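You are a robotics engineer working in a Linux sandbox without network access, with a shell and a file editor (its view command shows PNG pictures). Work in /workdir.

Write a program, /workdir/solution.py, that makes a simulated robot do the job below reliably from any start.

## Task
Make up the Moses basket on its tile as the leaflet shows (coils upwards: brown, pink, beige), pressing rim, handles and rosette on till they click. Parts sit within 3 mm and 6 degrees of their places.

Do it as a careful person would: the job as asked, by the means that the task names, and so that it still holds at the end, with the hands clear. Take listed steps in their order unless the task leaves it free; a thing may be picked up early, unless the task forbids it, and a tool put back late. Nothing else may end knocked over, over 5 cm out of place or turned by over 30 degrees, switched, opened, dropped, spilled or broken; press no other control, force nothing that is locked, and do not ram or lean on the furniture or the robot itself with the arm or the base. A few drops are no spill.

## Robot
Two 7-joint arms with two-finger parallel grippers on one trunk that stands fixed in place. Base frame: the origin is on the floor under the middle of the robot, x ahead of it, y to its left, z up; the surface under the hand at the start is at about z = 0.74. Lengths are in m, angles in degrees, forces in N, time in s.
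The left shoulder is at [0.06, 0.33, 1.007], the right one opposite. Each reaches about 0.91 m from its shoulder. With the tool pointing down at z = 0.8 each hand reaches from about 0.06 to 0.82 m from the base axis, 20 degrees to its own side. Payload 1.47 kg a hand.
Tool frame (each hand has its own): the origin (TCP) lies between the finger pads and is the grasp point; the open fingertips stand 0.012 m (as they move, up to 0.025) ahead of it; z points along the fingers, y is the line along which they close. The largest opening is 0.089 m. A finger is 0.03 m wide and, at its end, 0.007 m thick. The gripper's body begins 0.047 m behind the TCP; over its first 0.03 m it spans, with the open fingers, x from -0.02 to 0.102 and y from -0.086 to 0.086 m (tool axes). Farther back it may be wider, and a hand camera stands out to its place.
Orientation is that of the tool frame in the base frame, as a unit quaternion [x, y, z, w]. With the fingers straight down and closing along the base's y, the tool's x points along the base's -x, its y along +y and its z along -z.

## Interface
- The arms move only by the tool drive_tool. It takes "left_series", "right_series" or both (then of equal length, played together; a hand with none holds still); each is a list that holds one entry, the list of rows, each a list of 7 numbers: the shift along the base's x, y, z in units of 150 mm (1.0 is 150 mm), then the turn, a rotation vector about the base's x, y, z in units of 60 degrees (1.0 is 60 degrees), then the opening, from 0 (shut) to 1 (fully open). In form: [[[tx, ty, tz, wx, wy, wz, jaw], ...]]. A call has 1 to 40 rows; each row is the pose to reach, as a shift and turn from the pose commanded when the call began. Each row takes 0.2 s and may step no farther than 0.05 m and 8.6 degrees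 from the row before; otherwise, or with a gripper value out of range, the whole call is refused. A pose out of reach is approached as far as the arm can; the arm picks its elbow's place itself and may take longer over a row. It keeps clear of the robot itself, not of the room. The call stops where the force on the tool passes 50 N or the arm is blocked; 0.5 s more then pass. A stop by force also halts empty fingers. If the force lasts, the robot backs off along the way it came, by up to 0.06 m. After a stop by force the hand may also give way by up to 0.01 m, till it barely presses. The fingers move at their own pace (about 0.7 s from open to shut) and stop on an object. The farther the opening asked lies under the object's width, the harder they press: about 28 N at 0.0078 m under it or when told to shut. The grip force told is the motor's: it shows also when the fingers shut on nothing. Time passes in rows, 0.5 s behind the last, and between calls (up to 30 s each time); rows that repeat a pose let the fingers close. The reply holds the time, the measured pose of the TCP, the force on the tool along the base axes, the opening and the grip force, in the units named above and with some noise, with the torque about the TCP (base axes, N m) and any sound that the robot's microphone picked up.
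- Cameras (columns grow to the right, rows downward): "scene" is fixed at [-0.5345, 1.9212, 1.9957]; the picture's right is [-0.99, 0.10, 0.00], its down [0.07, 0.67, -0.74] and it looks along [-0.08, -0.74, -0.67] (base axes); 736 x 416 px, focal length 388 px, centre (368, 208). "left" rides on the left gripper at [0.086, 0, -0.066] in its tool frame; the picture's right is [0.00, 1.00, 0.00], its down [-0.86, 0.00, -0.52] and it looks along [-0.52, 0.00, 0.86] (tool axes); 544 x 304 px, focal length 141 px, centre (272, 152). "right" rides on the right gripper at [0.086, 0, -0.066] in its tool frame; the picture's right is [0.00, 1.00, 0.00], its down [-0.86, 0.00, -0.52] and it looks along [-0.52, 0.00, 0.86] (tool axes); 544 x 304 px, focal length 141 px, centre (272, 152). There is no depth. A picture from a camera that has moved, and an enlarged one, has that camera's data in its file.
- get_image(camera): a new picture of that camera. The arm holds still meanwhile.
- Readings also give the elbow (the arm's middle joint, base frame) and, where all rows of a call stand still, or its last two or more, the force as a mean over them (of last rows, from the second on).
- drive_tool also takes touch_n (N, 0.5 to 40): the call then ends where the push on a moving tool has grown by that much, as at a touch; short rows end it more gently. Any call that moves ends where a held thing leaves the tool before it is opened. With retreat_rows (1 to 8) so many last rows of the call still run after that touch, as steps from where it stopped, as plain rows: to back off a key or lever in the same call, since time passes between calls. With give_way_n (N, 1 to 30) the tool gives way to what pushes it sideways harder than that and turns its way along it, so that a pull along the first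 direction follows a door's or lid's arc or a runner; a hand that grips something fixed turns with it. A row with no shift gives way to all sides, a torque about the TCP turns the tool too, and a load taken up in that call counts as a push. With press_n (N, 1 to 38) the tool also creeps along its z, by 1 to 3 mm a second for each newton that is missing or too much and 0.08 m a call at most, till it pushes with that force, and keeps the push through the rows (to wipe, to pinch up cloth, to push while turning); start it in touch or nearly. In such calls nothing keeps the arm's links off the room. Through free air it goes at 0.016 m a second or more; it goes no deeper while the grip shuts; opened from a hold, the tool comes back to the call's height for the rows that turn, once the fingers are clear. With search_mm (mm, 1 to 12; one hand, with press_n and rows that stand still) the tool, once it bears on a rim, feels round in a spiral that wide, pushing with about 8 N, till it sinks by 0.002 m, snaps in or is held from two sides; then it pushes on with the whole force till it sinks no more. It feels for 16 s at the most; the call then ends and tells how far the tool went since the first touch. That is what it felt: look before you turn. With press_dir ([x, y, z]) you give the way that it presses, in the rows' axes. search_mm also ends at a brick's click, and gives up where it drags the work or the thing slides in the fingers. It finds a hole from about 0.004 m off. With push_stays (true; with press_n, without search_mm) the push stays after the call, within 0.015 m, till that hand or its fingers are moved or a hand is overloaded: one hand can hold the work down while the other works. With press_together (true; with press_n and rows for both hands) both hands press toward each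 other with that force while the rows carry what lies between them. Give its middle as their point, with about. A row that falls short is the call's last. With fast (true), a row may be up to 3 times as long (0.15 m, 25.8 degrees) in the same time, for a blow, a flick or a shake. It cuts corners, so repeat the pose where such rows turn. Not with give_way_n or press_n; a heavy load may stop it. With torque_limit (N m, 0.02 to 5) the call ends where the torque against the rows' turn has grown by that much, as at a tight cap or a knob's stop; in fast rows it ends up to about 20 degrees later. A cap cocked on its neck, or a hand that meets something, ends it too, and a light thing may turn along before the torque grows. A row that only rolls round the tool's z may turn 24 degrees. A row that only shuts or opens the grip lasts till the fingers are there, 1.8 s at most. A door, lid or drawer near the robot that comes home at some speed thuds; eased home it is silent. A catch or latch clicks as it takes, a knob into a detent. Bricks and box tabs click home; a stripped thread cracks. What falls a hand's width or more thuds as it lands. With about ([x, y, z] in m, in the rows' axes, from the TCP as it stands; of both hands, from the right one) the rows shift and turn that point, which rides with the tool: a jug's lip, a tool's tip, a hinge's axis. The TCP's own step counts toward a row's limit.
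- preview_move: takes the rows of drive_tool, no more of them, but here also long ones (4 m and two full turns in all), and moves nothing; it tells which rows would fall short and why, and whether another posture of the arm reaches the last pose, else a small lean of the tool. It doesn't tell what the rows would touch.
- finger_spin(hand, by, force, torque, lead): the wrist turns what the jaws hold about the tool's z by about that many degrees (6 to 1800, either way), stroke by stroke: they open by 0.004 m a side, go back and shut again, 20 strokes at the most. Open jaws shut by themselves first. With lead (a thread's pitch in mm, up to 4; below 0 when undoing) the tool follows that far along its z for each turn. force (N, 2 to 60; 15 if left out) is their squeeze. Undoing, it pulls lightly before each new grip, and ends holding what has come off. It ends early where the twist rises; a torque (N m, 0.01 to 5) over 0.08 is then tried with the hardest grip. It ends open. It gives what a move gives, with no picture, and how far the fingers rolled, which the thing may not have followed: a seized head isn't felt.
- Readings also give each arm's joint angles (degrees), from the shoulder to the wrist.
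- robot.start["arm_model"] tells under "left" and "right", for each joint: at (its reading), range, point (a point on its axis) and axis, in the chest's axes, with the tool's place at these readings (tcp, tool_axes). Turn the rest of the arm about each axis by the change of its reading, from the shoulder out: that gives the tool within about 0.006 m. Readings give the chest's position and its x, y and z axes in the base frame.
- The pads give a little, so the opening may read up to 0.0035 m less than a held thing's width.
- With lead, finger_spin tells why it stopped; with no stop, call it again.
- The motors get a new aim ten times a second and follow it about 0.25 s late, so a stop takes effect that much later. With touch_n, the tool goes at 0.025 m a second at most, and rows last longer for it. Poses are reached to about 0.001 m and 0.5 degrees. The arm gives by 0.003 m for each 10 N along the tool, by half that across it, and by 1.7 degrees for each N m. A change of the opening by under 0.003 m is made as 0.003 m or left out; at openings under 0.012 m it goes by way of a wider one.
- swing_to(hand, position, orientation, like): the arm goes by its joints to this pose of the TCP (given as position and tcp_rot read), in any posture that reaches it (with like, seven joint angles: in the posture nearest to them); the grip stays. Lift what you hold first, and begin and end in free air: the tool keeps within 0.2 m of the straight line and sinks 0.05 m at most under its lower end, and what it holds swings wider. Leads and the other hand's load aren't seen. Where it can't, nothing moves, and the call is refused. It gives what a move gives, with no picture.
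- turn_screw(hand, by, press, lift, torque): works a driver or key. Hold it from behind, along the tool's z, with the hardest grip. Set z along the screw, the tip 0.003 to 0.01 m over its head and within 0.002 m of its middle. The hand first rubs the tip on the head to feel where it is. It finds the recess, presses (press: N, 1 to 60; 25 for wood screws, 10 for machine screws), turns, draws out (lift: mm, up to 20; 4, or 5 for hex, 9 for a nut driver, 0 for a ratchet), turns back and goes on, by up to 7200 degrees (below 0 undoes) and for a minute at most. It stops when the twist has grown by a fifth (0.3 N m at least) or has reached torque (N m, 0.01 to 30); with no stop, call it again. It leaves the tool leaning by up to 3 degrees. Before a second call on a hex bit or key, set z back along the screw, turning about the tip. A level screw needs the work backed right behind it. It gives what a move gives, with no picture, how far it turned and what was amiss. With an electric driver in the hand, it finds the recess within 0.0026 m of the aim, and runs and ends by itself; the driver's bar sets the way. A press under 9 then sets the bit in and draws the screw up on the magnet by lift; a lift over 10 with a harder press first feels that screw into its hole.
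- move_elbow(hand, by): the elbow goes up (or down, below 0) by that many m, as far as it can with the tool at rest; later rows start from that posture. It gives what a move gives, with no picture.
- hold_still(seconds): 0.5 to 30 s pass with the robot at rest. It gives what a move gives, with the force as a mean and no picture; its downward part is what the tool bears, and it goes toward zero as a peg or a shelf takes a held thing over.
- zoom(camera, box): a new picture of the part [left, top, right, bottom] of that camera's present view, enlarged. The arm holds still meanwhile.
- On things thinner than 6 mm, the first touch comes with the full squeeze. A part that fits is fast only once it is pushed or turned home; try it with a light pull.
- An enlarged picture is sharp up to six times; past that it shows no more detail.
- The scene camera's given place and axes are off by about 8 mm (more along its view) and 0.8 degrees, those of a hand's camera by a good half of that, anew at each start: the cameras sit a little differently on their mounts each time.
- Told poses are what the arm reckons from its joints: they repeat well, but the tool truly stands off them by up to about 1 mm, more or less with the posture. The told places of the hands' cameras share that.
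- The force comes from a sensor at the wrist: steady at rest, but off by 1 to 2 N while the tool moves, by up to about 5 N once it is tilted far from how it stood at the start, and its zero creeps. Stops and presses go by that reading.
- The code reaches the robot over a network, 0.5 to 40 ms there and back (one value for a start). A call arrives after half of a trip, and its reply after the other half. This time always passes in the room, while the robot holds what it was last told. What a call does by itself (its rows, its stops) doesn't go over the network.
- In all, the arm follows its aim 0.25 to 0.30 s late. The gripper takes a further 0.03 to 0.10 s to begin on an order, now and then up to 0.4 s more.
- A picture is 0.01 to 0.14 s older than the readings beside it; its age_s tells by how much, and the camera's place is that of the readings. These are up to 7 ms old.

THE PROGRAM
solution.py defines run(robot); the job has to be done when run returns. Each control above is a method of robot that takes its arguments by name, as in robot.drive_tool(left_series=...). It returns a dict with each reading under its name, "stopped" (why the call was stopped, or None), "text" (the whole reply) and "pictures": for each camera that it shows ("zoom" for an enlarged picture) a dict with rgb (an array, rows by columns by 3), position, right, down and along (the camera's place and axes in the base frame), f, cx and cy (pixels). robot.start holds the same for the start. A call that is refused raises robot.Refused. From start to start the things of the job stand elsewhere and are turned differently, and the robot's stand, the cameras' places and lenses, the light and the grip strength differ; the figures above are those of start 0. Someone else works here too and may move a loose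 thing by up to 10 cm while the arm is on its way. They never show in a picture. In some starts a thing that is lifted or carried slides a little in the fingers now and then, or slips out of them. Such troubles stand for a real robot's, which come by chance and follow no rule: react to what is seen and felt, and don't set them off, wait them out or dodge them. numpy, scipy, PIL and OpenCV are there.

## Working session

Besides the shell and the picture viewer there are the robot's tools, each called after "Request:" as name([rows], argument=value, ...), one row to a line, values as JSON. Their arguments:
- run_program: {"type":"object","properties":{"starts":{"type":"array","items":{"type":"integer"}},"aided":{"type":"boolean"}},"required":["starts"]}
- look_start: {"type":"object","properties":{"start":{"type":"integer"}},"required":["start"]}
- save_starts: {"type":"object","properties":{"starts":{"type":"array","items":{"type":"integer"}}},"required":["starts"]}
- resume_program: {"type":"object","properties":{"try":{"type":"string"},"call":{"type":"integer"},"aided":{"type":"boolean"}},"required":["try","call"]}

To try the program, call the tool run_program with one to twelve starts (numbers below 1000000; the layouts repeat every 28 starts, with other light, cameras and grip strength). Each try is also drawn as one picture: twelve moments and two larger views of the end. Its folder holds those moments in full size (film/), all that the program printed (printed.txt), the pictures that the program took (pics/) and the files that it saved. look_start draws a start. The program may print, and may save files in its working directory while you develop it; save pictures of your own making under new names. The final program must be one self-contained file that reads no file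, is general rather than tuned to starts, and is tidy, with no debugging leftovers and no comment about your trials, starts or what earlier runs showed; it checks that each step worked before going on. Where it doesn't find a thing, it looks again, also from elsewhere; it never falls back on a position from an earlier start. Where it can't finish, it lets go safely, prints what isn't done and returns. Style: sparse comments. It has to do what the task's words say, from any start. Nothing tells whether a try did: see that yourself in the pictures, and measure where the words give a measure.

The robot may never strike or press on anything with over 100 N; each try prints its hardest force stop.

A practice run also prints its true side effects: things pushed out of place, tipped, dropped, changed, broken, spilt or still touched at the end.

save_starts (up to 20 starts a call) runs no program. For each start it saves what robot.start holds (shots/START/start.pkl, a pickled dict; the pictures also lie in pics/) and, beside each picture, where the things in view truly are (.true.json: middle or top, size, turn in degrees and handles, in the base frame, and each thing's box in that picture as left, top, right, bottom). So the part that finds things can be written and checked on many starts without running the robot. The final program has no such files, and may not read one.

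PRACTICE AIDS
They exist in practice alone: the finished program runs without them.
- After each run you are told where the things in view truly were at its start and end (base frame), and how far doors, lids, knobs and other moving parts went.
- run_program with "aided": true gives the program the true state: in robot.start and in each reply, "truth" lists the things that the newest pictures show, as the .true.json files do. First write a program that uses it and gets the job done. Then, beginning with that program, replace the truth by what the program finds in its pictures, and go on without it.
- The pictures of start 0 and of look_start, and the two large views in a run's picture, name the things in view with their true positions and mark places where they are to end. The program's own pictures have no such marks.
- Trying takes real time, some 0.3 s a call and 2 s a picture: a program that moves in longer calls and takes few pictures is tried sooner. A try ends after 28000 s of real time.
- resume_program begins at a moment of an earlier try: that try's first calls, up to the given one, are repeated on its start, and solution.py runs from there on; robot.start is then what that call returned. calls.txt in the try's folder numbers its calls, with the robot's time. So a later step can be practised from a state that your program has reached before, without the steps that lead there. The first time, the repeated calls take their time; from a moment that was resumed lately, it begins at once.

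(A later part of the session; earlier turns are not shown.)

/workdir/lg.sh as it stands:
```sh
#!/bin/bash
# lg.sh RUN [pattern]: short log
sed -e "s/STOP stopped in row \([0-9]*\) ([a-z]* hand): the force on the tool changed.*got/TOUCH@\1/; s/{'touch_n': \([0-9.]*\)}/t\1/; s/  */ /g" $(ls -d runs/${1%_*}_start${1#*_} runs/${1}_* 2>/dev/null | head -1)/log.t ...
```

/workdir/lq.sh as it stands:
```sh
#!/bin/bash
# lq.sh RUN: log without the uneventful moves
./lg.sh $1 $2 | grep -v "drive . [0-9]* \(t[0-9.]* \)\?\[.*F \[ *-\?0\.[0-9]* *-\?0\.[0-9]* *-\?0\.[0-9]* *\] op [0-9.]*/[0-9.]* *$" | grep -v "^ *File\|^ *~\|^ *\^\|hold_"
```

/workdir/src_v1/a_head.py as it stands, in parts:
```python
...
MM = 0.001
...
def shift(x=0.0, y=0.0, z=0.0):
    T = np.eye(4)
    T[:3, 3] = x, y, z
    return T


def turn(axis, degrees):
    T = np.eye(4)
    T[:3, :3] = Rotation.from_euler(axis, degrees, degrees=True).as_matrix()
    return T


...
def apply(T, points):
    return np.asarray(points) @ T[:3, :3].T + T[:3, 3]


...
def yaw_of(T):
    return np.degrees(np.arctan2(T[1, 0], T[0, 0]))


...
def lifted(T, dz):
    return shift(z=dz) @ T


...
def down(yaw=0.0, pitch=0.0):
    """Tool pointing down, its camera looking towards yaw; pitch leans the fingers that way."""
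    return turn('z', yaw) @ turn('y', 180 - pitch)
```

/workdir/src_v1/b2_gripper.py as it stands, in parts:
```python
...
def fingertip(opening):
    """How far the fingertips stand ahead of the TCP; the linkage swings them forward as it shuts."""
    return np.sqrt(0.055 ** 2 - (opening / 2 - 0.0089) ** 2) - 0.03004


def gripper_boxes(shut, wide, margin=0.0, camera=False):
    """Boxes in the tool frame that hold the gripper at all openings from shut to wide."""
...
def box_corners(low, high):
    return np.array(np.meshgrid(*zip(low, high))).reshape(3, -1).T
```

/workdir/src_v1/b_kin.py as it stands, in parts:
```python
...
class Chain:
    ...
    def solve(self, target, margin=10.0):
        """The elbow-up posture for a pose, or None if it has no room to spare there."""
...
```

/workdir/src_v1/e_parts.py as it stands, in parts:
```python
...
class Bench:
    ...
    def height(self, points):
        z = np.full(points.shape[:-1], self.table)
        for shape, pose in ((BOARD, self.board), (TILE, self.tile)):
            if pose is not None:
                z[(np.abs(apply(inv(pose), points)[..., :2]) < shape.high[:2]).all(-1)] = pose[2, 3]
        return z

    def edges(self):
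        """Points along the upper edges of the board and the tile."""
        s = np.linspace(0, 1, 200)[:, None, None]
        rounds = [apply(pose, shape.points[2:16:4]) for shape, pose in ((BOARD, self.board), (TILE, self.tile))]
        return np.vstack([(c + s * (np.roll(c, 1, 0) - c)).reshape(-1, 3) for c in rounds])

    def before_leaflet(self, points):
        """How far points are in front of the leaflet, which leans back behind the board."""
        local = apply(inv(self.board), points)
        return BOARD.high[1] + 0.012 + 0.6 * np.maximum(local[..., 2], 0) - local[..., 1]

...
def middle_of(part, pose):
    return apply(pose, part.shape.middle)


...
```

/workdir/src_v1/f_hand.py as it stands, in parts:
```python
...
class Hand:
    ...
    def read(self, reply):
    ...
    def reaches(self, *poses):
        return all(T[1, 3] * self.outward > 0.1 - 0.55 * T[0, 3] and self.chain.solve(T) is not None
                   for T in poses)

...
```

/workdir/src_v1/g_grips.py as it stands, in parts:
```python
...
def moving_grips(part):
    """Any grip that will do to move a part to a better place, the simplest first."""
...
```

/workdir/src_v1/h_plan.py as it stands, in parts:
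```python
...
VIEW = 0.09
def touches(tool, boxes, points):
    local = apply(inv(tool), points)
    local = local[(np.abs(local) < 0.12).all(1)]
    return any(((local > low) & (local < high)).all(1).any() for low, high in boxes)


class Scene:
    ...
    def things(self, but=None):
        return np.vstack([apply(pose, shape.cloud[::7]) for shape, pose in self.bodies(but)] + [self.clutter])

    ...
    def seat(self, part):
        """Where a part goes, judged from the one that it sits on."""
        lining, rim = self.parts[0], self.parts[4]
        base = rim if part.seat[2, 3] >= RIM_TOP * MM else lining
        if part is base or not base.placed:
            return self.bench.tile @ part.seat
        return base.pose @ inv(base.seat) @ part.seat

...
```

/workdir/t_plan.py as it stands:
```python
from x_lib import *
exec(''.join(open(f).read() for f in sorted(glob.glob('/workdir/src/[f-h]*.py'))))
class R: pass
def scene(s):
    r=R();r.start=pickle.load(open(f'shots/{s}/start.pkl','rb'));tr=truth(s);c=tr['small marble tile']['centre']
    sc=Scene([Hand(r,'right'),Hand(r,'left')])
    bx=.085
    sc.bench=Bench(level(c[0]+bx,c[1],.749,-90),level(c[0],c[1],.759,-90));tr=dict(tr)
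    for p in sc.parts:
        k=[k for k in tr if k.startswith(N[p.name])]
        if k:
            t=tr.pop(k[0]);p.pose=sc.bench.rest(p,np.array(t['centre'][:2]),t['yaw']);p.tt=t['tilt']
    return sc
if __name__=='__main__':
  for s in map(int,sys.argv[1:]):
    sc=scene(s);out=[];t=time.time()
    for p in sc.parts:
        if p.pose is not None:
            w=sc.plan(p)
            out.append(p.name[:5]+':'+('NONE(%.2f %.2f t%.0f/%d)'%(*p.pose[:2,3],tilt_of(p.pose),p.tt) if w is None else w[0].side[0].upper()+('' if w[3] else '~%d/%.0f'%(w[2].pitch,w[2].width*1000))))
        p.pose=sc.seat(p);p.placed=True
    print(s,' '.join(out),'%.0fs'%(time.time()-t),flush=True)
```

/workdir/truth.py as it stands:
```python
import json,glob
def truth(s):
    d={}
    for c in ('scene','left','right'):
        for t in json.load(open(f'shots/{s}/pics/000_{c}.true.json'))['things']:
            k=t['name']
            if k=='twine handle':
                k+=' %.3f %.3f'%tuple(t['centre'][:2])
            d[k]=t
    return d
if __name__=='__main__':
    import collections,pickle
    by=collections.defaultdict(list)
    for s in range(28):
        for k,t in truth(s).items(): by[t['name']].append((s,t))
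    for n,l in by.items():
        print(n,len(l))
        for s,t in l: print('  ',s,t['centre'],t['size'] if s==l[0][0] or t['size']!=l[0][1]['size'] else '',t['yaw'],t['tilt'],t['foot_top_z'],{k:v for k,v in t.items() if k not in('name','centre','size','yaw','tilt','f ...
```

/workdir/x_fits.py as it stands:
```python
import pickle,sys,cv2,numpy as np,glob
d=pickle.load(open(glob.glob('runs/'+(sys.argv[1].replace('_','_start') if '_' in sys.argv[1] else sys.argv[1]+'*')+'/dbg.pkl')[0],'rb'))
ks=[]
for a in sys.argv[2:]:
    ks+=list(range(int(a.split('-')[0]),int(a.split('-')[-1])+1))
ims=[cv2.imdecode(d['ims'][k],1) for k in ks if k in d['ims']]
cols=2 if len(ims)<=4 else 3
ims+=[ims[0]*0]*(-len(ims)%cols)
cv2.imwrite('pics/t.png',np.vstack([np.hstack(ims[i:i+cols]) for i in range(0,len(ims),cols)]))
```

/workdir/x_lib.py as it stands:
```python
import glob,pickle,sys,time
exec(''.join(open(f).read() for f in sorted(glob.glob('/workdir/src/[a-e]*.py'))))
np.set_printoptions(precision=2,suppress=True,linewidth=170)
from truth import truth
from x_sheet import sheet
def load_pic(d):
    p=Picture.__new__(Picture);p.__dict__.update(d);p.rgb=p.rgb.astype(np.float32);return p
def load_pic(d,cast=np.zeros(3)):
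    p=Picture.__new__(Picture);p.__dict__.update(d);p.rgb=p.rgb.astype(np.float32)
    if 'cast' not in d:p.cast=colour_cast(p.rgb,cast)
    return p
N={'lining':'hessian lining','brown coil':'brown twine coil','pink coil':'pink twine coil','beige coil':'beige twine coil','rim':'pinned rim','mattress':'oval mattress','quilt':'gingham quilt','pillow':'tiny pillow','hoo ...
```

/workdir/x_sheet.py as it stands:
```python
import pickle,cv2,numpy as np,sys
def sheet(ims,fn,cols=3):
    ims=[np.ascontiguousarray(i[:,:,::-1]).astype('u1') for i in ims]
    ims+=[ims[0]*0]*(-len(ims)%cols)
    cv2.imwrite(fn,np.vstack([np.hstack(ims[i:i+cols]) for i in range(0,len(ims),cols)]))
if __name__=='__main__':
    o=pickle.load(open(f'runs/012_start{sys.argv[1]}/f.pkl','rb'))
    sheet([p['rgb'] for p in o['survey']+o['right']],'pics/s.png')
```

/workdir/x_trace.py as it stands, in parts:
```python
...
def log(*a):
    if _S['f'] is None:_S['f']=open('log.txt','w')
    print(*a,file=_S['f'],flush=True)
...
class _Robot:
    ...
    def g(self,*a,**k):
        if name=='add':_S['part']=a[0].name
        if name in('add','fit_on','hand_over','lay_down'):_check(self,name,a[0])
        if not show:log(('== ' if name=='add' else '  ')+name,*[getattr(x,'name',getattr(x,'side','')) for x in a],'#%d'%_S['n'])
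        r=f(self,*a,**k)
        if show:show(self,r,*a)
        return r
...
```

```bash
cd /workdir; grep -n "^==" runs/025_start13/log.txt; ./lq.sh 025_13 150 | sed -n '/add hood/,$p' | head -120
```

```text
37:== add lining #64
108:== add brown coil #134
141:== add pink coil #157
176:== add beige coil #183
211:== add rim #209
287:== add mattress #267
343:== add quilt #307
378:== add pillow #333
439:== add hood #377
515:== add first handle #430
591:== add second handle #490
== add hood #377
 take hood #377
 plan hood (626.9 -365.4 749.2 y-105.0 t4.0) ('right', 'pitch', 0.0, 'width 54.9', True)
 fit105 refine (625.3 -365.3 749.6 y-103.8 t4.9) d [-0.39 -0.37 0.5 ] [-1.39 -0.7 -0.77] q 0.80
 plan hood (625.3 -365.3 749.6 y-103.8 t4.9) ('right', 'pitch', 12, 'width 54.9', False)
 fit106 refine (625.6 -365.5 750.3 y-104.7 t3.6) d [0.17 0.3 0.66] [ 1.18 1.12 -0.93] q 0.86
 fit107 refine (625.4 -365.7 750.6 y-104.1 t4.5) d [ 0.29 -0.17 0.33] [-0.63 -0.8 0.6 ] q 0.86
 lay_down right #388
 fit108 gauge (624.9 -365.4 780.6 y-104.2 t3.3) d [-0.4 0. -0.95] [0.13 1.17 0.02] q 0.77
 fit109 gauge (625.0 -365.2 780.4 y-104.2 t3.6) d [-0.23 0.01 -0.15] [ 0.04 -0.34 -0.03] q 0.78
 held off by [ 0.17 -0.02 1.01] [ 0. -1.33 0.26]
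 #391 638.3s drive r 15 t3 [ 650.8 -339.8 776.4] F [-0.7 0.4 2.4] op 54.9/5.0 
 take hood #393
 plan hood (651.3 -340.0 749.2 y0.0 t4.0) ('right', 'pitch', 0.0, 'width 54.9', True)
 fit110 refine (650.7 -339.6 749.9 y-0.3 t5.2) d [-0.27 0.28 0.76] [-1.39 -0.97 1.68] q 0.80
 plan hood (650.7 -339.6 749.9 y-0.3 t5.2) ('right', 'pitch', 12, 'width 54.9', False)
 fit111 refine (651.5 -339.5 750.9 y-0.3 t6.8) d [0.88 0.09 0.92] [ 1.28 -1.85 -0.06] q 0.83
 fit112 refine (651.0 -339.4 750.9 y-0.8 t4.7) d [-0.47 0.07 0.04] [ 0.18 2.07 -0.42] q 0.88
 lay_down right #402
 fit113 gauge (650.8 -339.3 780.6 y-0.3 t3.6) d [ 0.21 0.05 -0.91] [0.11 1.15 0.47] q 0.78
 fit114 gauge (650.7 -339.4 780.5 y0.1 t4.7) d [-0.13 -0.07 -0.17] [-0.41 -1.06 0.42] q 0.78
 held off by [ 1.13 -0.05 0.88] [-0.07 -1.09 -0.41]
 #405 658.4s drive r 15 t3 [ 649.8 -320.5 776.5] F [-0.5 0.1 0.4] op 54.9/5.3 TOUCH@14 
 take hood #407
 plan hood (651.3 -320.0 749.2 y0.0 t4.0) ('right', 'pitch', 0.0, 'width 54.9', True)
 fit115 refine (650.4 -320.1 750.1 y0.7 t5.2) d [-0.15 0.4 0.93] [-0.77 -1.14 -1.26] q 0.82
 plan hood (650.4 -320.1 750.1 y0.7 t5.2) ('right', 'pitch', 0.0, 'width 54.9', True)
 fit116 refine (650.7 -320.1 750.5 y0.6 t5.0) d [ 0.32 -0.04 0.41] [ 0.35 0.18 -0.12] q 0.90
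 fit117 refine (650.6 -320.1 750.4 y0.6 t5.0) d [-0.1 0.04 -0.08] [-0.07 -0.03 -0.01] q 0.85
 fit_on right #416
 fit118 follow (597.4 -79.2 759.2 y-89.9 t0.0) d [-0.47 -0.09 0. ] [-0. 0. -0.08] q 0.98
 fit119 follow (596.6 -79.7 791.9 y-89.3 t0.1) d [ 0.39 -0.11 0.02] [-0. 0.02 -0.01] q 0.90
 fit120 gauge (595.6 -53.2 812.6 y-89.3 t0.4) d [ 0.15 -0.17 -0.35] [-0.25 0.32 -0.11] q 0.82
 fit121 gauge (595.8 -54.0 812.5 y-88.7 t7.2) d [ 0.75 0.24 -0.05] [ 0.62 -7.55 0.62] q 0.85
 held off by [ 0.96 0.1 -0.15] [-0.15 -0.36 0.08]
 #424 683.9s drive r 13 t2.0 [596.6 -47.7 823.9] F [-0.2 0.4 0.4] op 54.9/5.3 TOUCH@10 
 NOTE short 0.9 of 6.1 off [0.28 0.07]
 fit122 follow (597.6 -79.3 759.2 y-89.9 t0.0) d [0.11 0.18 0. ] [ 0. 0. -0.01] q 0.94
 fit123 follow (597.1 -79.4 791.9 y-88.8 t0.1) d [-0.45 0.29 0.01] [-0. -0.01 0.48] q 0.95
 fit124 inspect (596.3 -51.3 799.6 y-86.7 t0.4) d [-1.14 -0.2 0.22] [-0.1 -0.29 2.13] q 0.64
 NOTE seated hood [-1.14 -0.2 0.22] [-0.1 -0.29 2.13] 0.6424870466321243
== add first handle #430
 take first handle #430
 plan first handle (417.5 -89.6 745.1 y-143.0 t97.0) ('left', 'pitch', 0, 'width 28.2', True)
 fit125 refine (417.1 -89.5 745.7 y-142.5 t99.1) d [-0.04 0.8 1.41] [ 2.11 -0.53 -0.42] q 0.88
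 plan first handle (417.1 -89.5 745.7 y-142.5 t99.1) ('left', 'pitch', 0, 'width 28.2', True)
 fit126 refine (417.7 -90.1 746.1 y38.2 t99.0) d [ 0.08 -0.27 -0.85] [ 0.09 -0.67 -0.05] q 0.93
 fit127 refine (417.0 -89.4 745.4 y37.4 t99.0) d [-0.14 0.64 1.01] [-0.02 0.81 0.13] q 0.82
 #437 701.6s drive l 1 [418.2 -90.7 781. ] F [ 0.1 -0.1 1. ] op 35.7/0.1 
 #439 705.5s drive l 13 t2 [418.8 -92.6 766.8] F [ 0.2 -0.2 0.9] op 35.7/0.0 TOUCH@8 
 #440 706.6s drive l 2 [418.8 -92.7 767.1] F [0.1 0. 1.6] op 30.1/0.2 
 hand_over left #442
 fit128 gauge (416.6 -89.7 774.5 y37.0 t97.5) d [-0.04 0.01 -0.13] [1.67 0.31 0.28] q 0.94
 fit129 gauge (416.9 -90.1 774.9 y36.8 t97.3) d [ 0.01 -0.35 -0.53] [0.18 0.12 0.7 ] q 0.93
 held off by [ 0.81 0. -0.37] [-0.21 -1.4 0.35]
 #444 715.7s drive l 28 [400.4 -0. 800. ] F [ 1.7 1.1 -0.3] op 28.5/17.7 
 #445 722.3s drive r 28 [ 389.2 -138.7 968.1] F [ 0.4 -1.1 0.7] op 59.5/0.0 
 #446 724.1s drive r 6 [ 399.7 -110.7 955. ] F [ 0.3 -1.4 0.6] op 59.5/0.1 
 #447 725.6s drive r 5 [399.3 -78.5 831.4] F [ 0.5 -1.4 0.8] op 59.5/0.0 
 fit130 gauge (399.4 -16.9 785.7 y179.6 t53.6) d [-0.03 -0.12 -0.26] [0.32 0.22 0.32] q 0.91
 fit131 gauge (399.4 -16.3 785.7 y179.9 t53.8) d [ 0.02 -0.4 -0.4 ] [-0.24 -0.05 0.38] q 0.94
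 held off by [ 1.19 -0.06 -0.44] [-0.53 -1.72 0.57]
 fit132 hand_over (399.9 -17.1 786.3 y179.7 t53.4) d [ 0.35 -0.04 -0.22] [0.04 0.02 0.24] q 0.98
 #451 728.0s drive r 3 [399.1 -63.8 820.4] F [ 0.4 -1.3 0.6] op 13.6/0.0 
 #452 731.1s drive r 13 t3 [399.4 -46. 807. ] F [ 0.3 -1.6 0.8] op 13.6/0.1 
 #453 732.3s drive r 2 [399.4 -46. 807. ] F [ 0.4 -1.7 0.7] op 5.6/0.0 
 #454 733.4s drive r 2 [399.4 -46. 807. ] F [ 0.4 -1.7 0.7] op 3.7/25.9 
 #455 734.5s drive l 2 [400.3 -0. 800. ] F [ 1.2 1.1 -0.1] op 40.3/0.0 
 #456 736.1s drive l 5 [399.8 28.8 841. ] F [ 1.3 1.1 -0.2] op 40.3/0.1 
 #457 737.6s drive l 5 [399.7 29.3 970.2] F [ 1.3 1.3 -0.5] op 40.3/0.0 
 fit_on right #458
 fit133 follow (597.4 -79.2 759.2 y-89.9 t0.0) d [-0.14 -0.19 0. ] [-0. 0. 0.04] q 0.99
 fit134 follow (596.9 -79.3 791.9 y-88.9 t0.1) d [-0.01 0.03 0. ] [ 0.01 -0.01 -0.05] q 0.85
 fit135 gauge (622.2 -79.6 813.2 y-89.1 t0.2) d [ 0.16 -0. -0.01] [ 0. -0.02 -0.02] q 0.74
 fit136 gauge (622.2 -79.7 813.3 y-89.1 t0.2) d [0.07 0. 0.08] [ 0.01 -0.13 -0.01] q 0.74
 held off by [0.09 0.05 0.24] [ 0.07 -0.01 0.18]
 #466 753.8s drive r 13 t2.0 [623.2 -78.2 839.3] F [-0.1 0. 0. ] op 3.7/25.4 TOUCH@7 
 NOTE short 4.3 of 6.1 off [0.21 0.4 ]
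 #470 759.4s drive r 13 t2.0 [623.1 -77.2 840.6] F [-0.4 -0.1 0.4] op 3.7/26.2 TOUCH@5 
 NOTE short 5.6 of 6.1 off [0.11 0.4 ]
 #474 765.4s drive r 13 t2.0 [622.7 -79.3 840.6] F [-0.5 0.1 0.5] op 3.7/25.5 TOUCH@6 
 NOTE short 5.6 of 6.1 off [-0.29 0.3 ]
 #478 772.1s drive r 13 t2.0 [624. -78.2 835.8] F [-0.5 0.1 0.6] op 3.7/25.9 TOUCH@11 
 NOTE short 0.8 of 6.1 off [0.01 0.4 ]
 #479 773.8s drive r 6 [624.3 -78.6 835.7] F [-0.7 0.1 3.4] op 3.7/26.2 
 #480 775.5s drive r 6 [624.2 -78.5 835.6] F [-0.4 -0.2 5.8] op 3.7/26.2 
 #481 777.3s drive r 6 [624. -78.4 835.5] F [0. 0.4 7.8] op 3.7/25.8 
 #482 779.0s drive r 6 [623.7 -78.7 835.4] F [ 0.1 0.4 10.1] op 3.7/25.5 
 #483 780.8s drive r 6 [623.5 -78.8 834.6] F [ 0.1 0.9 10.5] op 3.7/25.2 ['heard: snap']
 fit137 follow (597.4 -79.2 759.2 y-89.9 t0.0) d [ 0.03 0.02 -0. ] [0. 0. 0.] q 0.98
 fit138 follow (597.0 -79.0 791.9 y-89.0 t0.1) d [-0.25 0.07 0. ] [ 0. -0.01 -0.13] q 0.83
 fit139 inspect (623.1 -78.6 799.5 y-88.6 t0.1) d [0.05 0.06 0.08] [-0.1 -0.04 0.35] q 0.79
 NOTE seated first handle [0.05 0.06 0.08] [-0.1 -0.04 0.35] 0.7914110429447853
== add second handle #490
 take second handle #490
 plan second handle (529.4 -312.8 754.9 y-15.7 t101.3) ('right', 'pitch', 0, 'width 28.2', True)
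 fit140 refine (526.6 -312.4 752.3 y-8.3 t92.7) d [-0.8 -1.5 0.47] [-6.83 1.35 1.85] q 0.81
 plan second handle (526.6 -312.4 752.3 y-8.3 t92.7) ('right', 'pitch', 12, 'width 28.2', False)
 fit141 refine (527.0 -313.1 750.7 y-7.5 t89.5) d [-0.15 -1.63 0.71] [-3.18 0.82 1.02] q 0.81
 fit142 refine (527.3 -312.8 750.0 y-8.5 t87.4) d [ 0.02 -0.79 -0.33] [-2.71 -1.04 3.97] q 0.93
 #497 799.6s drive r 6 t3 [ 516.7 -313.4 774.9] F [-0.7 0.5 0.4] op 36.0/0.1 TOUCH@6 
 #498 800.7s drive r 14 t2 [ 516.6 -313.2 774.9] F [-0.6 0.3 0.5] op 36.0/0.0 TOUCH@3 
 NOTE LOST the fingers met something by the second handle
 overview #499
 survey second handle (528.3 -312.2 754.6 y-13.9 t101.2); rosette (676.9 258.8 749.2 y-4.0 t0.0); clutter 4
 take second handle #532
 plan second handle (528.3 -312.2 754.6 y-13.9 t101.2) ('right', 'pitch', 0, 'width 28.2', True)
 fit143 refine (526.3 -312.7 752.6 y-7.1 t94.2) d [-1.87 -0.95 1.58] [-4.51 4.48 2.1 ] q 0.79
 plan second handle (526.3 -312.7 752.6 y-7.1 t94.2) ('right', 'pitch', 0, 'width 28.2', True)
 fit144 refine (526.4 -313.2 751.8 y174.9 t92.2) d [0.07 0.83 0.53] [ 1.44 -1.85 -0.21] q 0.82
 fit145 refine (527.3 -312.7 750.2 y171.5 t88.0) d [-0.3 1.74 -0.45] [5.87 3.09 7.37] q 0.93
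 #538 851.5s drive r 6 t3 [ 519.2 -302.7 772.7] F [-0.6 0.3 0.1] op 36.0/0.0 TOUCH@6 
 #539 852.5s drive r 15 t2 [ 519.4 -302.6 772.7] F [-0.6 0.4 0. ] op 36.0/0.0 TOUCH@3 
 NOTE LOST the fingers met something by the second handle
 overview #540
 #553 867.5s drive l 3 [688.4 289.3 993.5] F [0. 0. 1.] op 88.7/0.0 
 survey second handle (528.3 -312.4 755.1 y-16.7 t103.0); rosette (678.7 258.2 749.2 y8.0 t0.0); clutter 16
 take second handle #573
 plan second handle (528.3 -312.4 755.1 y-16.7 t103.0) ('right', 'pitch', 12, 'width 28.2', False)
 fit146 refine (525.7 -313.1 753.8 y-5.6 t97.4) d [-1.13 0.09 1.59] [-0.02 0.68 2.09] q 0.58
```

```bash
cd /workdir; for d in runs/02[3-5]_start*; do echo "$d: $(grep -c '^== add' $d/log.txt) adds; $(grep -h 'NOTE LOST' $d/log.txt | sed 's/  NOTE LOST the //' | uniq -c | tr -s ' ' | tr '\n' ';' | cut -c1-260) END $(tail -1 $d/printed.txt | sed 's/.* - //' | cut -c1-70)"; done; grep -h "NOTE seated" runs/025*/log.txt | sed 's/  NOTE seated //' | sort | cut -c1-80
```

```text
runs/023_start17: 1 adds;  END 
runs/024_start0: 0 adds;  END the tile was not found
runs/024_start1: 5 adds;  2 fingers met something by the rim; 1 rim is not where it was; 1 rim slipped out; 1 rim does not go on; END the rim could not be fitted
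runs/024_start10: 11 adds;  1 pink coil slipped out; 3 first handle slipped out; END there is no way to grip the second handle
runs/024_start11: 0 adds;  END the tile was not found
runs/024_start2: 0 adds;  END the tile was not found
runs/024_start3: 2 adds;  1 lining does not go on; 1 brown coil does not go on; END there is no room to lay the brown coil down
runs/024_start5: 0 adds;  END the tile was not found
runs/024_start6: 5 adds;  1 beige coil has moved; 1 fingers did not shut on the rim; 6 tile has moved; END the rim could not be fitted
runs/025_start0: 2 adds;  1 lining slipped out; 8 brown coil is not where it was; END the brown coil could not be fitted
runs/025_start1: 5 adds;  1 beige coil slipped out; 1 rim has moved; 1 rim slipped out; 5 fingers met something by the rim; END the rim could not be fitted
runs/025_start11: 10 adds;  END there is no room to lay the first handle down
runs/025_start12: 2 adds;  1 brown coil slipped out; END the brown coil keeps moving
runs/025_start13: 11 adds;  1 lining slipped out; 2 fingers met something by the second handle; 1 second handle does not go on; END there is no room to lay the second handle down
runs/025_start14: 10 adds;  1 fingers met something by the first handle; 1 first handle slipped out; 3 fingers met something by the first handle; 2 first handle slipped out; 1 fingers met something by the first handle; END the first handle could not be fitted
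runs/025_start2: 1 adds;  1 lining slipped out; END the lining could not be fitted
runs/025_start3: 3 adds;  1 pink coil has moved; 1 pink coil slipped out; 5 pink coil was not found; END the pink coil could not be fitted
runs/025_start5: 9 adds;  2 hood does not go on; END the hood keeps moving
runs/025_start6: 10 adds;  1 lining has moved; END there is no room to lay the first handle down
beige coil [ 0.1  -0.4   0.01] [-0.25 -0.62 -0.31] 0.9010238907849829
beige coil [-0.13 -0.05  0.21] [-0.07  0.23 -0.08] 0.852112676056338
beige coil [-0.36  0.57  0.03] [-0.03  0.3  -0.06] 0.8181818181818182
beige coil [-0.47  0.06  0.09] [0.03 0.57 0.41] 0.9288389513108615
beige coil [-0.63 -0.42  0.31] [-0.01  0.57  0.98] 0.8412698412698413
beige coil [-0.66 -0.44  0.13] [-0.18  0.35  0.01] 0.8587360594795539
brown coil [-0.3  -0.22  0.17] [-0.01 -0.08  0.04] 0.9354838709677419
brown coil [-0.43  0.1   0.13] [-0.05 -0.09  0.27] 0.9515151515151515
brown coil [-0.49  0.07  0.1 ] [ 0.03 -0.03  0.38] 0.96045197740113
brown coil [-0.75 -0.63  0.19] [ 0.01 -0.05  0.01] 0.9361702127659575
brown coil [-0.79  0.2   0.1 ] [-0.08  0.01  0.58] 0.9772727272727273
brown coil [-0.83 -0.23  0.03] [0.04 0.05 0.33] 0.9824561403508771
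brown coil [-1.04 -0.    0.08] [ 0.05  0.02 -0.36] 0.9683544303797469
first handle [0.05 0.06 0.08] [-0.1  -0.04  0.35] 0.7914110429447853
hood [-0.38  0.05  0.17] [-0.03 -0.38 -0.32] 0.7218934911242604
hood [-1.14 -0.2   0.22] [-0.1  -0.29  2.13] 0.6424870466321243
hood [-1.46 -0.2   0.27] [ 0.02 -0.45  2.7 ] 0.6968085106382979
hood [-1.93 -0.03  0.18] [-0.02 -0.37  0.15] 0.6963350785340314
lining [ 0.32  0.01 -0.29] [-0.11 -0.18  0.08] 0.8560606060606061
lining [ 0.47 -0.3  -0.01] [ 0.07  0.03 -0.37] 0.8494623655913979
lining [ 0.56  0.63 -0.04] [ 0.04 -0.06 -0.17] 0.8231292517006803
lining [ 0.82 -0.35 -0.13] [ 0.27 -0.07  0.3 ] 0.8979591836734694
lining [ 1.1  -0.48 -0.2 ] [-0.17 -0.17 -0.16] 0.7586206896551724
lining [ 1.11 -0.31 -0.37] [-0.15 -0.29 -0.32] 0.8153846153846154
lining [-0.01 -0.21 -0.17] [-0.06 -0.14  0.46] 0.8876811594202898
lining [-0.49  0.03  0.05] [-0.05 -0.19  0.6 ] 0.8041237113402062
lining [0.09 0.56 0.1 ] [-0.07 -0.22 -0.08] 0.8385964912280702
mattress [ 0.47  0.8  -0.01] [-0.   -0.04 -0.34] 1.0
mattress [ 0.93 -0.37 -0.06] [-0.01 -0.05 -2.84] 1.0
mattress [ 1.29 -0.23 -0.14] [ 0.02 -0.05 -1.56] 0.9528301886792453
mattress [-0.42 -0.73 -0.  ] [ 0.02  0.03 -0.55] 0.9736842105263158
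mattress [-0.93  0.08 -0.15] [-0.02 -0.06 -0.75] 0.9565217391304348
pillow [-1.1   0.74  0.12] [-0.01  0.01 -0.  ] 0.7168674698795181
pillow [-1.77 -0.78  0.09] [-0.01 -0.02 -0.35] 0.6706586826347305
pillow [-2.11 -0.09  0.21] [-0.09  0.06 -3.06] 0.844311377245509
pillow [-2.26  0.1   0.09] [0.03 0.01 0.2 ] 0.6545454545454545
pillow [-3.37 -0.46  0.08] [-0.1   0.   -4.23] 0.6333333333333333
pink coil [-0.3  -0.16 -0.04] [-0.07 -0.13  0.38] 0.9759615384615384
pink coil [-0.35  0.01 -0.04] [-0.12 -0.17 -0.  ] 0.9444444444444444
pink coil [-0.52  0.46 -0.03] [-0.06 -0.19 -0.17] 0.9090909090909091
pink coil [-0.63 -0.03 -0.02] [-0.1  -0.17  0.04] 0.9267015706806283
pink coil [-0.94 -0.55  0.07] [-0.03 -0.08  0.03] 0.8923076923076924
pink coil [-1.04  0.28  0.03] [-0.01 -0.13  0.07] 0.9547738693467337
quilt [-0.68 -0.56 -0.07] [ 0.02  0.03 -0.95] 0.6075949367088608
quilt [-1.51 -0.34  0.08] [-0.02  0.16  0.22] 0.8048780487804879
quilt [-1.55 -0.17 -0.02] [-0.04  0.1  -0.1 ] 0.6441717791411042
quilt [-2.64 -1.11  0.03] [ 0.02 -0.11 -1.02] 0.4968944099378882
quilt [-3.7   0.14  0.07] [ 0.05  0.   -0.84] 0.4634146341463415
rim [ 0.32 -0.93  1.04] [-0.23  0.52 -0.96] 0.7699757869249395
rim [ 0.38 -0.32  0.96] [-0.24  0.38 -0.53] 0.8371501272264631
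rim [ 0.55 -0.47  0.31] [-0.03 -0.02 -0.68] 0.8607594936708861
rim [ 0.78 -0.55  0.54] [-0.2   0.14 -0.77] 0.8203125
rim [ 0.8  -0.51  0.65] [-0.06  0.04 -0.5 ] 0.8615384615384616
rim [-0.05 -0.99  1.02] [-0.2   0.45 -0.43] 0.8236714975845411
rim [-0.14 -0.7   1.06] [-0.28  0.52 -0.17] 0.7859007832898173
rim [-0.17 -1.06  1.01] [-0.24  0.55 -0.47] 0.8531645569620253
rim [-0.23 -0.48  0.59] [-0.03  0.05 -1.09] 0.8337662337662337
rim [-1.65 -0.03  1.11] [-0.06  0.58  0.46] 0.8219895287958116
rim [0.44 0.99 1.06] [-0.08  0.6   1.48] 0.8362282878411911
rim [0.78 0.64 0.5 ] [0.   0.21 1.19] 0.8931297709923665
```

```bash
cd /workdir; cat > /tmp/why.py <<'E'
import sys; sys.path.insert(0,'/workdir')
from t_plan import *
import collections
def why(sc,hand,pose,g,things):
    tool=pose@g.tool
    if tool[2,2]>-.6:return 'flat'
    if not hand.reaches(tool):return 'reach'
    if not hand.reaches(lifted(tool,VIEW)):return 'reachview'
    boxes=gripper_boxes(g.width,g.wide,.4*MM,True);c=apply(tool,np.vstack([box_corners(*b) for b in boxes]))
    if not (c[:,2]>sc.bench.height(c)).all():return 'ground'
    if sc.bench.before_leaflet(c).min()<6*MM:return 'leaflet%.0f'%(sc.bench.before_leaflet(c).min()/MM)
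    if touches(tool,boxes,sc.bench.edges()):return 'edge'
    if touches(tool,gripper_boxes(g.width,g.wide,3*MM,True),things):return 'things'
    return 'OK'
for s,name in((4,'mattress'),(8,'quilt'),(7,'second handle'),(9,'first handle'),(23,'first handle'),(25,'first handle'),(25,'second handle')):
    sc=scene(s)
    for p in sc.parts:
        if p.name==name:break
        if p.pose is not None:p.pose=sc.seat(p);p.placed=True
    print(s,name,middle_of(p,p.pose)*1000,yaw_of(p.pose),'tile',sc.bench.tile[:3,3]*1000,'board x',sc.bench.board[0,3]*1000+np.array([-160,160]))
    for h in sc.hands:print('  ',h.side,[(g.pitch,why(sc,h,p.pose,g,sc.things(p))) for g in moving_grips(p) if why(sc,h,p.pose,g,sc.things(p)) not in('reach','flat')])
E
python /tmp/why.py
```

```text
4 mattress [793.  158.  758.3] 75.0 tile [600. -30. 759.] board x [525. 845.]
   right []
   left []
8 quilt [ 743.   -129.    753.35] 103.0 tile [ 600. -180.  759.] board x [525. 845.]
   right [(0, 'reachview'), (0, 'reachview'), (12, 'reachview'), (22, 'reachview'), (0, 'reachview'), (32, 'reachview'), (42, 'ground')]
   left []
7 second handle [ 470.   -310.    748.53] 176.5369524546562 tile [550.  20. 759.] board x [475. 795.]
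   right [(0, 'ground'), (0, 'ground'), (12, 'ground'), (12, 'ground'), (22, 'ground'), (22, 'ground'), (32, 'ground'), (32, 'ground'), (42, 'ground'), (-12, 'reachview'), (-12, 'ground'), (-22, 'reachview'), (-22, 'ground'), (-32, 'reachview')]
   left []
9 first handle [457.   -54.   743.28] 146.0 tile [ 550. -130.  759.] board x [475. 795.]
   right [(0, 'ground'), (0, 'ground'), (12, 'ground'), (12, 'ground'), (22, 'ground'), (22, 'ground'), (32, 'ground'), (32, 'ground'), (42, 'ground'), (42, 'ground'), (-12, 'ground'), (-22, 'ground'), (-32, 'ground')]
   left [(0, 'ground'), (0, 'ground'), (12, 'ground'), (12, 'ground'), (22, 'ground'), (22, 'ground'), (32, 'ground'), (32, 'ground'), (42, 'ground'), (42, 'ground'), (-12, 'ground'), (-12, 'ground'), (-22, 'ground'), (-22, 'ground'), (-32, 'ground'), (-32, 'ground')]
23 first handle [457.   176.   743.28] -81.0 tile [ 550. -130.  759.] board x [475. 795.]
   right []
   left [(0, 'ground'), (0, 'ground'), (12, 'ground'), (12, 'ground'), (22, 'ground'), (22, 'edge'), (32, 'edge'), (32, 'edge'), (42, 'ground'), (42, 'ground'), (-12, 'ground'), (-12, 'ground'), (-22, 'edge'), (-22, 'ground'), (-32, 'edge'), (-32, 'edge')]
25 first handle [476.   106.   752.07] -5.0370797287426265 tile [ 550. -130.  759.] board x [475. 795.]
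   right [(0, 'ground'), (0, 'ground'), (12, 'ground'), (12, 'ground'), (22, 'ground'), (22, 'ground'), (32, 'ground'), (42, 'ground'), (-12, 'ground'), (-12, 'reachview'), (-22, 'ground'), (-22, 'reachview')]
   left [(0, 'reachview'), (0, 'ground'), (12, 'ground'), (12, 'ground'), (22, 'ground'), (22, 'ground'), (32, 'ground'), (42, 'ground'), (-12, 'reachview'), (-12, 'ground'), (-22, 'reachview'), (-22, 'ground'), (-32, 'ground')]
25 second handle [ 455.   -163.    743.28] -42.0 tile [ 550. -130.  759.] board x [475. 795.]
   right [(0, 'ground'), (0, 'ground'), (12, 'ground'), (12, 'ground'), (22, 'ground'), (22, 'ground'), (32, 'ground'), (32, 'ground'), (42, 'ground'), (42, 'ground'), (-12, 'ground'), (-12, 'ground'), (-22, 'ground'), (-22, 'ground'), (-32, 'ground')]
   left [(42, 'ground')]
```

```bash
cd /workdir; python - <<'E'
from x_lib import *
import collections
by=collections.defaultdict(list)
for s in range(28):
    tr=truth(s);c=np.array(tr['small marble tile']['centre'])
    for k,t in tr.items():
        d=(np.array(t['centre'])-c)*1000
        by[t['name']].append((s,d[0],d[1],t['foot_top_z'][0]*1000 if t.get('foot_top_z') else 0,t['tilt']))
for n in N.values():
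    if n not in by: continue
    l=np.array(by.pop(n))
    print(n,len(l),'on table:',[int(r[0]) for r in l if r[3]<744],'tilted',[(int(r[0]),int(r[4])) for r in l if (abs(r[4]-97)>2 if 'handle' in n else r[4]>(5 if 'hood' in n else 1))], 'dx range',l[:,1].min().round(),l[:,1].max().round(),'dy',l[:,2].min().round(),l[:,2].max().round())
print({k:len(v) for k,v in by.items()})
print(truth(0)['small marble tile'],truth(0)['pinned rim'])
print([(s,truth(s)['small marble tile']['centre'][:2],truth(s)['small marble tile']['yaw']) for s in range(28)])
E
```

```text
hessian lining 28 on table: [0, 2, 3, 4, 5, 6, 10, 11, 15, 18, 19, 20, 21, 22, 26] tilted [(0, 8), (2, 20), (3, 10), (4, 9), (6, 8), (10, 11), (11, 7), (18, 10), (19, 17), (20, 6), (21, 11)] dx range -206.0 -1.0 dy 61.0 371.0
brown twine coil 28 on table: [0, 1, 2, 5, 6, 7, 8, 9, 10, 11, 12, 15, 16, 17, 19, 20, 22, 23, 24, 27] tilted [(0, 12), (5, 6), (6, 7), (7, 8), (8, 7), (10, 10), (11, 7), (12, 9), (15, 6), (16, 7), (17, 7), (20, 8), (23, 7), (24, 13)] dx range -237.0 21.0 dy -378.0 -8.0
pink twine coil 28 on table: [] tilted [] dx range 31.0 156.0 dy 103.0 223.0
beige twine coil 28 on table: [] tilted [] dx range 19.0 171.0 dy -224.0 -79.0
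pinned rim 28 on table: [] tilted [] dx range 120.0 204.0 dy -72.0 53.0
oval mattress 28 on table: [] tilted [] dx range 11.0 210.0 dy -37.0 223.0
gingham quilt 28 on table: [] tilted [] dx range 40.0 216.0 dy -224.0 93.0
tiny pillow 25 on table: [] tilted [] dx range 30.0 228.0 dy 230.0 364.0
gingham hood 28 on table: [] tilted [] dx range 26.0 205.0 dy -377.0 -232.0
twine handle 55 on table: [0, 2, 3, 5, 7, 7, 8, 8, 9, 12, 13, 13, 14, 16, 16, 17, 18, 19, 19, 20, 21, 22, 23, 23, 24, 25, 25, 26, 27, 27] tilted [(4, 100), (7, 89), (12, 55), (13, 84), (14, 126), (16, 130), (24, 76), (25, 84)] dx range -236.0 19.0 dy -361.0 389.0
ribbon rosette 3 on table: [] tilted [] dx range 77.0 86.0 dy 343.0 376.0
{'small marble tile': 28, 'green project board': 24}
{'name': 'small marble tile', 'centre': [0.55, -0.13, 0.756], 'size': [0.15, 0.11, 0.015], 'yaw': -90.0, 'tilt': 0, 'foot_top_z': [0.749, 0.764], 'box': [322, 105, 398, 148]} {'name': 'pinned rim', 'centre': [0.689, -0.08, 0.756], 'size': [0.106, 0.059, 0.014], 'yaw': -179.0, 'tilt': 0, 'foot_top_z': [0.749, 0.763], 'box': [347, 156, 371, 184]}
[(0, [0.55, -0.13], -90.0), (1, [0.6, -0.13], -90.0), (2, [0.55, -0.18], -90.0), (3, [0.55, -0.03], -90.0), (4, [0.6, -0.03], -90.0), (5, [0.6, -0.08], -90.0), (6, [0.6, 0.02], -90.0), (7, [0.55, 0.02], -90.0), (8, [0.6, -0.18], -90.0), (9, [0.55, -0.13], -90.0), (10, [0.55, -0.03], -90.0), (11, [0.6, -0.18], -90.0), (12, [0.6, 0.02], -90.0), (13, [0.6, -0.08], -90.0), (14, [0.55, -0.03], -90.0), (15, [0.6, -0.18], -90.0), (16, [0.55, -0.03], -90.0), (17, [0.55, -0.03], -90.0), (18, [0.55, 0.07], -90.0), (19, [0.55, -0.13], -90.0), (20, [0.55, -0.13], -90.0), (21, [0.55, -0.03], -90.0), (22, [0.55, -0.03], -90.0), (23, [0.55, -0.13], -90.0), (24, [0.55, -0.13], -90.0), (25, [0.55, -0.13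], -90.0), (26, [0.55, -0.13], -90.0), (27, [0.55, -0.03], -90.0)]
```

```bash
cd /workdir; cat > /tmp/reach.py <<'E'
import sys; sys.path.insert(0,'/workdir')
from t_plan import *
sc=scene(4);h=sc.hands[1];c=h.chain
print(np.degrees(c.low),np.degrees(c.high),c.stretch,c.shoulder)
for z in(.775,.8,.865):
  for pitch in(0,12,22,32,42,52,-22):
    for yaw in (0,180):
      best=None
      for r in np.arange(.55,.9,.005):
        T=shift(c.shoulder[0]+r,c.shoulder[1],z)@down(yaw,pitch*(1 if yaw==0 else -1))@turn('z',0)
        T=shift(*c.shoulder)@turn('z',0)@shift(*-c.shoulder)@T
        q=c.solve(T)
        if q is not None:best=(r,np.degrees(q).round())
      print(z,pitch,yaw,best)
E
python /tmp/reach.py 2>&1 | head -50; grep -h "out of reach\|REFUSED" runs/02[45]*/log.txt | cut -c1-200 | head
```

```text
[-175. -116. -175.   -3. -175.  -95. -175.] [175. 118. 175. 181. 175. 178. 175.] 0.6408953029423139 [0.06 0.33 1.01]
0.775 0 0 None
0.775 0 180 (np.float64(0.7150000000000002), array([ 0., 68.,  0., 43.,  0., 69.,  0.]))
0.775 12 0 None
0.775 12 180 (np.float64(0.7650000000000002), array([ 0., 70.,  0., 43.,  0., 56.,  0.]))
0.775 22 0 None
0.775 22 180 (np.float64(0.8000000000000003), array([ 0., 71.,  0., 44.,  0., 43.,  0.]))
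0.775 32 0 None
0.775 32 180 (np.float64(0.8300000000000003), array([ 0., 74.,  0., 44., -0., 30.,  0.]))
0.775 42 0 None
0.775 42 180 (np.float64(0.8500000000000003), array([ 0., 76.,  0., 46., -0., 16.,  0.]))
0.775 52 0 None
0.775 52 180 (np.float64(0.8650000000000003), array([ 0., 82.,  0., 43., -0.,  3.,  0.]))
0.775 -22 0 None
0.775 -22 180 (np.float64(0.6150000000000001), array([ 0., 66.,  0., 44.,  0., 92.,  0.]))
0.8 0 0 None
0.8 0 180 (np.float64(0.7150000000000002), array([ 0., 66.,  0., 42.,  0., 72.,  0.]))
0.8 12 0 None
0.8 12 180 (np.float64(0.7650000000000002), array([ 0., 68.,  0., 42.,  0., 58.,  0.]))
0.8 22 0 None
0.8 22 180 (np.float64(0.8000000000000003), array([ 0., 69.,  0., 45.,  0., 45.,  0.]))
0.8 32 0 None
0.8 32 180 (np.float64(0.8350000000000003), array([ 0., 73.,  0., 41., -0., 33.,  0.]))
0.8 42 0 None
0.8 42 180 (np.float64(0.8550000000000003), array([ 0., 75.,  0., 44., -0., 19.,  0.]))
0.8 52 0 None
0.8 52 180 (np.float64(0.8700000000000003), array([ 0., 79.,  0., 43., -0.,  6.,  0.]))
0.8 -22 0 None
0.8 -22 180 (np.float64(0.6150000000000001), array([ 0., 64.,  0., 43.,  0., 95.,  0.]))
0.865 0 0 None
0.865 0 180 (np.float64(0.7050000000000002), array([ 0., 59.,  0., 45.,  0., 77.,  0.]))
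0.865 12 0 None
0.865 12 180 (np.float64(0.7600000000000002), array([ 0., 62.,  0., 42.,  0., 64.,  0.]))
0.865 22 0 None
0.865 22 180 (np.float64(0.8000000000000003), array([ 0., 64.,  0., 42.,  0., 52.,  0.]))
0.865 32 0 None
0.865 32 180 (np.float64(0.8350000000000003), array([ 0., 67.,  0., 42., -0., 39.,  0.]))
0.865 42 0 None
0.865 42 180 (np.float64(0.8600000000000003), array([ 0., 69.,  0., 44., -0., 25.,  0.]))
0.865 52 0 None
0.865 52 180 (np.float64(0.8800000000000003), array([ 0., 74.,  0., 41., -0., 12.,  0.]))
0.865 -22 0 None
0.865 -22 180 (np.float64(0.6050000000000001), array([  0.,  58.,   0.,  45.,   0., 100.,   0.]))
     #65 121.6s drive l 5  [ 597.8 -129.7  903.5] F [ 0.1 -0.3 -0.1] op 88.8/0  ['left hand out of reach, approached as far as the arm can: row 2 (row 2: the arm is stretched; short by 0.023 m and 0.0
     #63 97.1s drive l 5  [ 548.3 -180.1  916.2] F [ 0.  -0.1  0. ] op 88.9/0  ['left hand out of reach, approached as far as the arm can: row 2 (row 2: the arm is stretched; short by 0.01 m and 0.0 d
     #123 189.9s drive l 5  [ 549.2 -179.4  914.5] F [-0.2  0.2  0.3] op 88.9/0  ['left hand out of reach, approached as far as the arm can: row 2 (row 2: the arm is stretched; short by 0.011 m and 0.
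     #183 282.9s drive l 5  [ 548.3 -178.1  925.6] F [-0.1  0.   0.4] op 88.9/0  ['left hand out of reach, approached as far as the arm can: row 3 (row 3: the arm is stretched; short by 0.044 m and 0.
     #245 401.9s drive l 6  [761.   82.5 959.3] F [-0.2  0.3 -0.2] op 88.7/0  ['left hand out of reach, approached as far as the arm can: row 4 (row 4: the arm is stretched; short by 0.011 m and 0.0 d
     #65 124.1s drive l 5  [ 598.3 -130.8  905.1] F [ 0.  -0.1  0.1] op 88.8/0.0  ['left hand out of reach, approached as far as the arm can: row 2 (row 2: the arm is stretched; short by 0.021 m and 0
```

```bash
cd /workdir; python - <<'E'
from x_lib import *
import re
for s in (0,1,2,3,5,6,11,12,13,14):
    d=pickle.load(open(f'runs/025_start{s}/dbg.pkl','rb'));b,t=d['bench'];c=np.array(truth(s)['small marble tile']['centre'][:2])
    L=open(f'runs/025_start{s}/log.txt').read()
    snap=re.findall(r'drive (\w) \d+ +\[ *([-\d.]+) +([-\d.]+) +([-\d.]+) *\] F \[.*? ([-\d.]+) *\] op ([\d.]+)/[\d.]+ +\[.heard: snap',L)
    print(s,'board err',(b[:2,3]-c-(.085,0))*1000,'%.2f'%(yaw_of(b)+90),'tile',(t[:2,3]-c)*1000,'%.1f'%(t[2,3]*1000),'snap',[(h,round(float(z)-fingertip(float(o)/1000)*1000-t[2,3]*1000,1),F,o) for h,x,y,z,F,o in snap])
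E
grep -h "held off" runs/02[45]*/log.txt | python -c "
import sys,re,numpy as np
a=np.array([[float(x) for x in re.findall(r'-?\d+\.\d*',l)] for l in sys.stdin]);print(len(a));np.set_printoptions(precision=1,suppress=True,linewidth=200)
print(np.percentile(a,[5,25,50,75,95],axis=0))"; grep -n "held off" runs/025*/log.txt | awk -F'[][]' '{split($2,p," ");split($4,r," "); if (p[1]^2+p[3]^2>6 || r[2]^2>12) print}' | cut -c1-130 | head -40
```

```text
0 board err [1.13 0.23] -0.05 tile [0.4  0.59] 759.5 snap []
1 board err [-1.17 -0.27] 0.04 tile [-0.88 -0.36] 758.8 snap []
2 board err [-0.08  0.81] 0.11 tile [-0.53  1.16] 759.1 snap []
3 board err [0.61 0.68] -0.02 tile [1.1  1.01] 759.2 snap []
5 board err [0.29 0.68] -0.08 tile [-0.81  1.25] 759.1 snap [('r', np.float64(45.1), '25.8', '47.3')]
6 board err [-0.92 -0.12] -0.01 tile [-0.76 -0.61] 759.2 snap [('l', np.float64(45.9), '28.4', '48.5')]
11 board err [0.52 1.48] -0.01 tile [-0.02  1.64] 759.3 snap [('r', np.float64(45.3), '19.9', '46.1')]
12 board err [ 0.5  -1.12] -0.02 tile [ 0.69 -1.54] 759.2 snap []
13 board err [-0.39  0.64] 0.04 tile [-2.6   0.67] 759.2 snap [('r', np.float64(45.0), '26.', '48.4'), ('r', np.float64(50.9), '10.5', '3.7')]
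14 board err [ 1.59 -0.14] 0.04 tile [1.24 0.14] 759.4 snap [('r', np.float64(45.1), '30.1', '48.0')]
150
[[-5.4 -0.5 -1.1 -0.6 -4.1 -0.9]
 [-1.  -0.1 -0.4 -0.2 -0.7 -0.2]
 [-0.1  0.   0.2  0.  -0.2  0.1]
 [ 0.6  0.2  1.2  0.2  0.2  0.4]
 [ 1.9  0.6  6.4  0.6  6.1  1.6]]
runs/025_start11/log.txt:459:   held off by [-3.89 -0.23  2.33] [ 0.34  7.59 -0.78]
runs/025_start11/log.txt:499:   held off by [ 0.66 -0.37 -3.32] [-0.35 -0.72  0.23]
runs/025_start13/log.txt:228:   held off by [-3.33 -1.03  0.79] [-0.33  0.74  1.74]
runs/025_start13/log.txt:666:   held off by [-2.99 -1.68  2.5 ] [-1.57 -3.72 -3.69]
runs/025_start13/log.txt:674:   held off by [-3.04 -1.6   2.56] [-1.68 -3.56 -3.5 ]
runs/025_start14/log.txt:470:   held off by [-1.05  0.3   2.4 ] [ 0.29 -1.54 -1.15]
runs/025_start5/log.txt:445:   held off by [-1.94 -0.1   1.57] [-0.03  3.6   0.9 ]
runs/025_start5/log.txt:476:   held off by [-2.   -0.11  1.59] [-0.1   3.53  1.02]
runs/025_start5/log.txt:496:   held off by [-2.3  -0.17  1.69] [-0.39  3.82  1.52]
runs/025_start5/log.txt:521:   held off by [-3.02  0.27  2.49] [ 0.43  6.65 -0.1 ]
runs/025_start5/log.txt:552:   held off by [-3.2   0.32  2.68] [ 0.6   6.93 -0.13]
runs/025_start5/log.txt:583:   held off by [-3.02  0.66  3.25] [ 1.05  6.93 -0.64]
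runs/025_start5/log.txt:603:   held off by [-3.2   0.73  3.37] [ 1.2   7.36 -0.56]
runs/025_start6/log.txt:486:   held off by [-1.86  0.33 -3.27] [-0.32 -0.55  1.  ]
```

```bash
cd /workdir; sed -n '436,475p' runs/025_start5/log.txt | grep -v "F \[ *-\?0\.[0-9]* *-\?0\.[0-9]* *-\?0\.[0-9]* *\] op [0-9.]*/[0-9.]* *$" | cut -c1-140 | head -24; K=$(sed -n '440,446p' runs/025_start5/log.txt | grep -o "fit[0-9]\+" | tr -d 'fit' | tr '\n' ' '); echo $K; python x_fits.py 025_5 $K
```

```text
     #364 576.8s drive r 13 {'touch_n': 2.0} [597.  -47.1 830.7] F [ 0.3 -0.5  0.3] op 54.9/6.1 STOP stopped in row 4 (right hand): the forc
  NOTE short 6.9 of 6.1 off [-0.15  0.49]
   fit103 follow (599.2 -80.3 759.1 y-89.8 t0.0) d [0.58 0.17 0.  ] [-0.   -0.    0.03] q 1.00
   fit104 follow (598.4 -78.7 791.8 y-89.4 t0.3) d [-0.37 -0.07  0.03] [-0.01  0.05  0.04] q 0.88
   fit105 gauge (597.4 -50.5 812.8 y-89.6 t0.2) d [-0.23  0.08 -0.16] [ 0.13 -0.03 -0.09] q 0.75
   fit106 gauge (597.3 -50.4 812.4 y-89.6 t3.7) d [-0.08 -0.12 -0.32] [-0.26 -3.51 -0.01] q 0.85
   held off by [-1.94 -0.1   1.57] [-0.03  3.6   0.9 ]
     #370 581.0s drive r 4  [598.1 -49.3 835.9] F [-0.1 -1.  -0.3] op 54.9/6.1  
     #372 583.5s drive r 13 {'touch_n': 2.0} [597.4 -49.1 831. ] F [-0.2 -0.5  0.1] op 54.9/6.1 STOP stopped in row 4 (right hand): the forc
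  NOTE short 6.5 of 6.1 off [-0.11 -0.12]
     #376 589.1s drive r 13 {'touch_n': 2.0} [599.4 -50.6 829.7] F [-0.2 -0.5  0.5] op 54.9/5.4 STOP stopped in row 5 (right hand): the forc
  NOTE short 5.2 of 6.1 off [ 0.47 -0.2 ]
     #380 594.5s drive r 13 {'touch_n': 2.0} [598.5 -48.4 830.8] F [-0.5 -0.7  0.4] op 54.9/5.5 STOP stopped in row 4 (right hand): the forc
  NOTE short 6.3 of 6.1 off [-0.43  0.58]
     #384 599.9s drive r 13 {'touch_n': 2.0} [597.3 -50.6 830.9] F [-0.3 -0.3  0.6] op 54.9/5.8 STOP stopped in row 4 (right hand): the forc
  NOTE short 6.4 of 6.1 off [-0.21 -0.2 ]
     #387 603.9s drive r 4  [598.1 -47.6 832.3] F [-0.2 -1.   0.2] op 54.9/5.9  
     #388 605.2s drive r 13 {'touch_n': 2.0} [598.1 -47.4 830.9] F [ 0.  -0.8  0.7] op 54.9/6.3 STOP stopped in row 4 (right hand): the forc
  NOTE short 6.4 of 6.1 off [-0.12  0.29]
   fit107 follow (599.2 -78.7 759.1 y-89.8 t0.0) d [-1.58  0.09  0.  ] [-0.   -0.   -0.02] q 0.99
   fit108 follow (598.5 -78.3 791.8 y-89.5 t0.3) d [ 1.15 -0.01  0.01] [-0.    0.02 -0.03] q 0.90
   fit109 gauge (597.8 -51.1 812.9 y-89.7 t0.5) d [-0.09 -0.03 -0.02] [-0.08  0.08 -0.12] q 0.88
   fit110 gauge (597.8 -51.2 812.6 y-90.1 t5.4) d [ 0.18  0.03 -0.28] [ 0.49 -5.47 -0.42] q 0.89
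103 104 105 106
```

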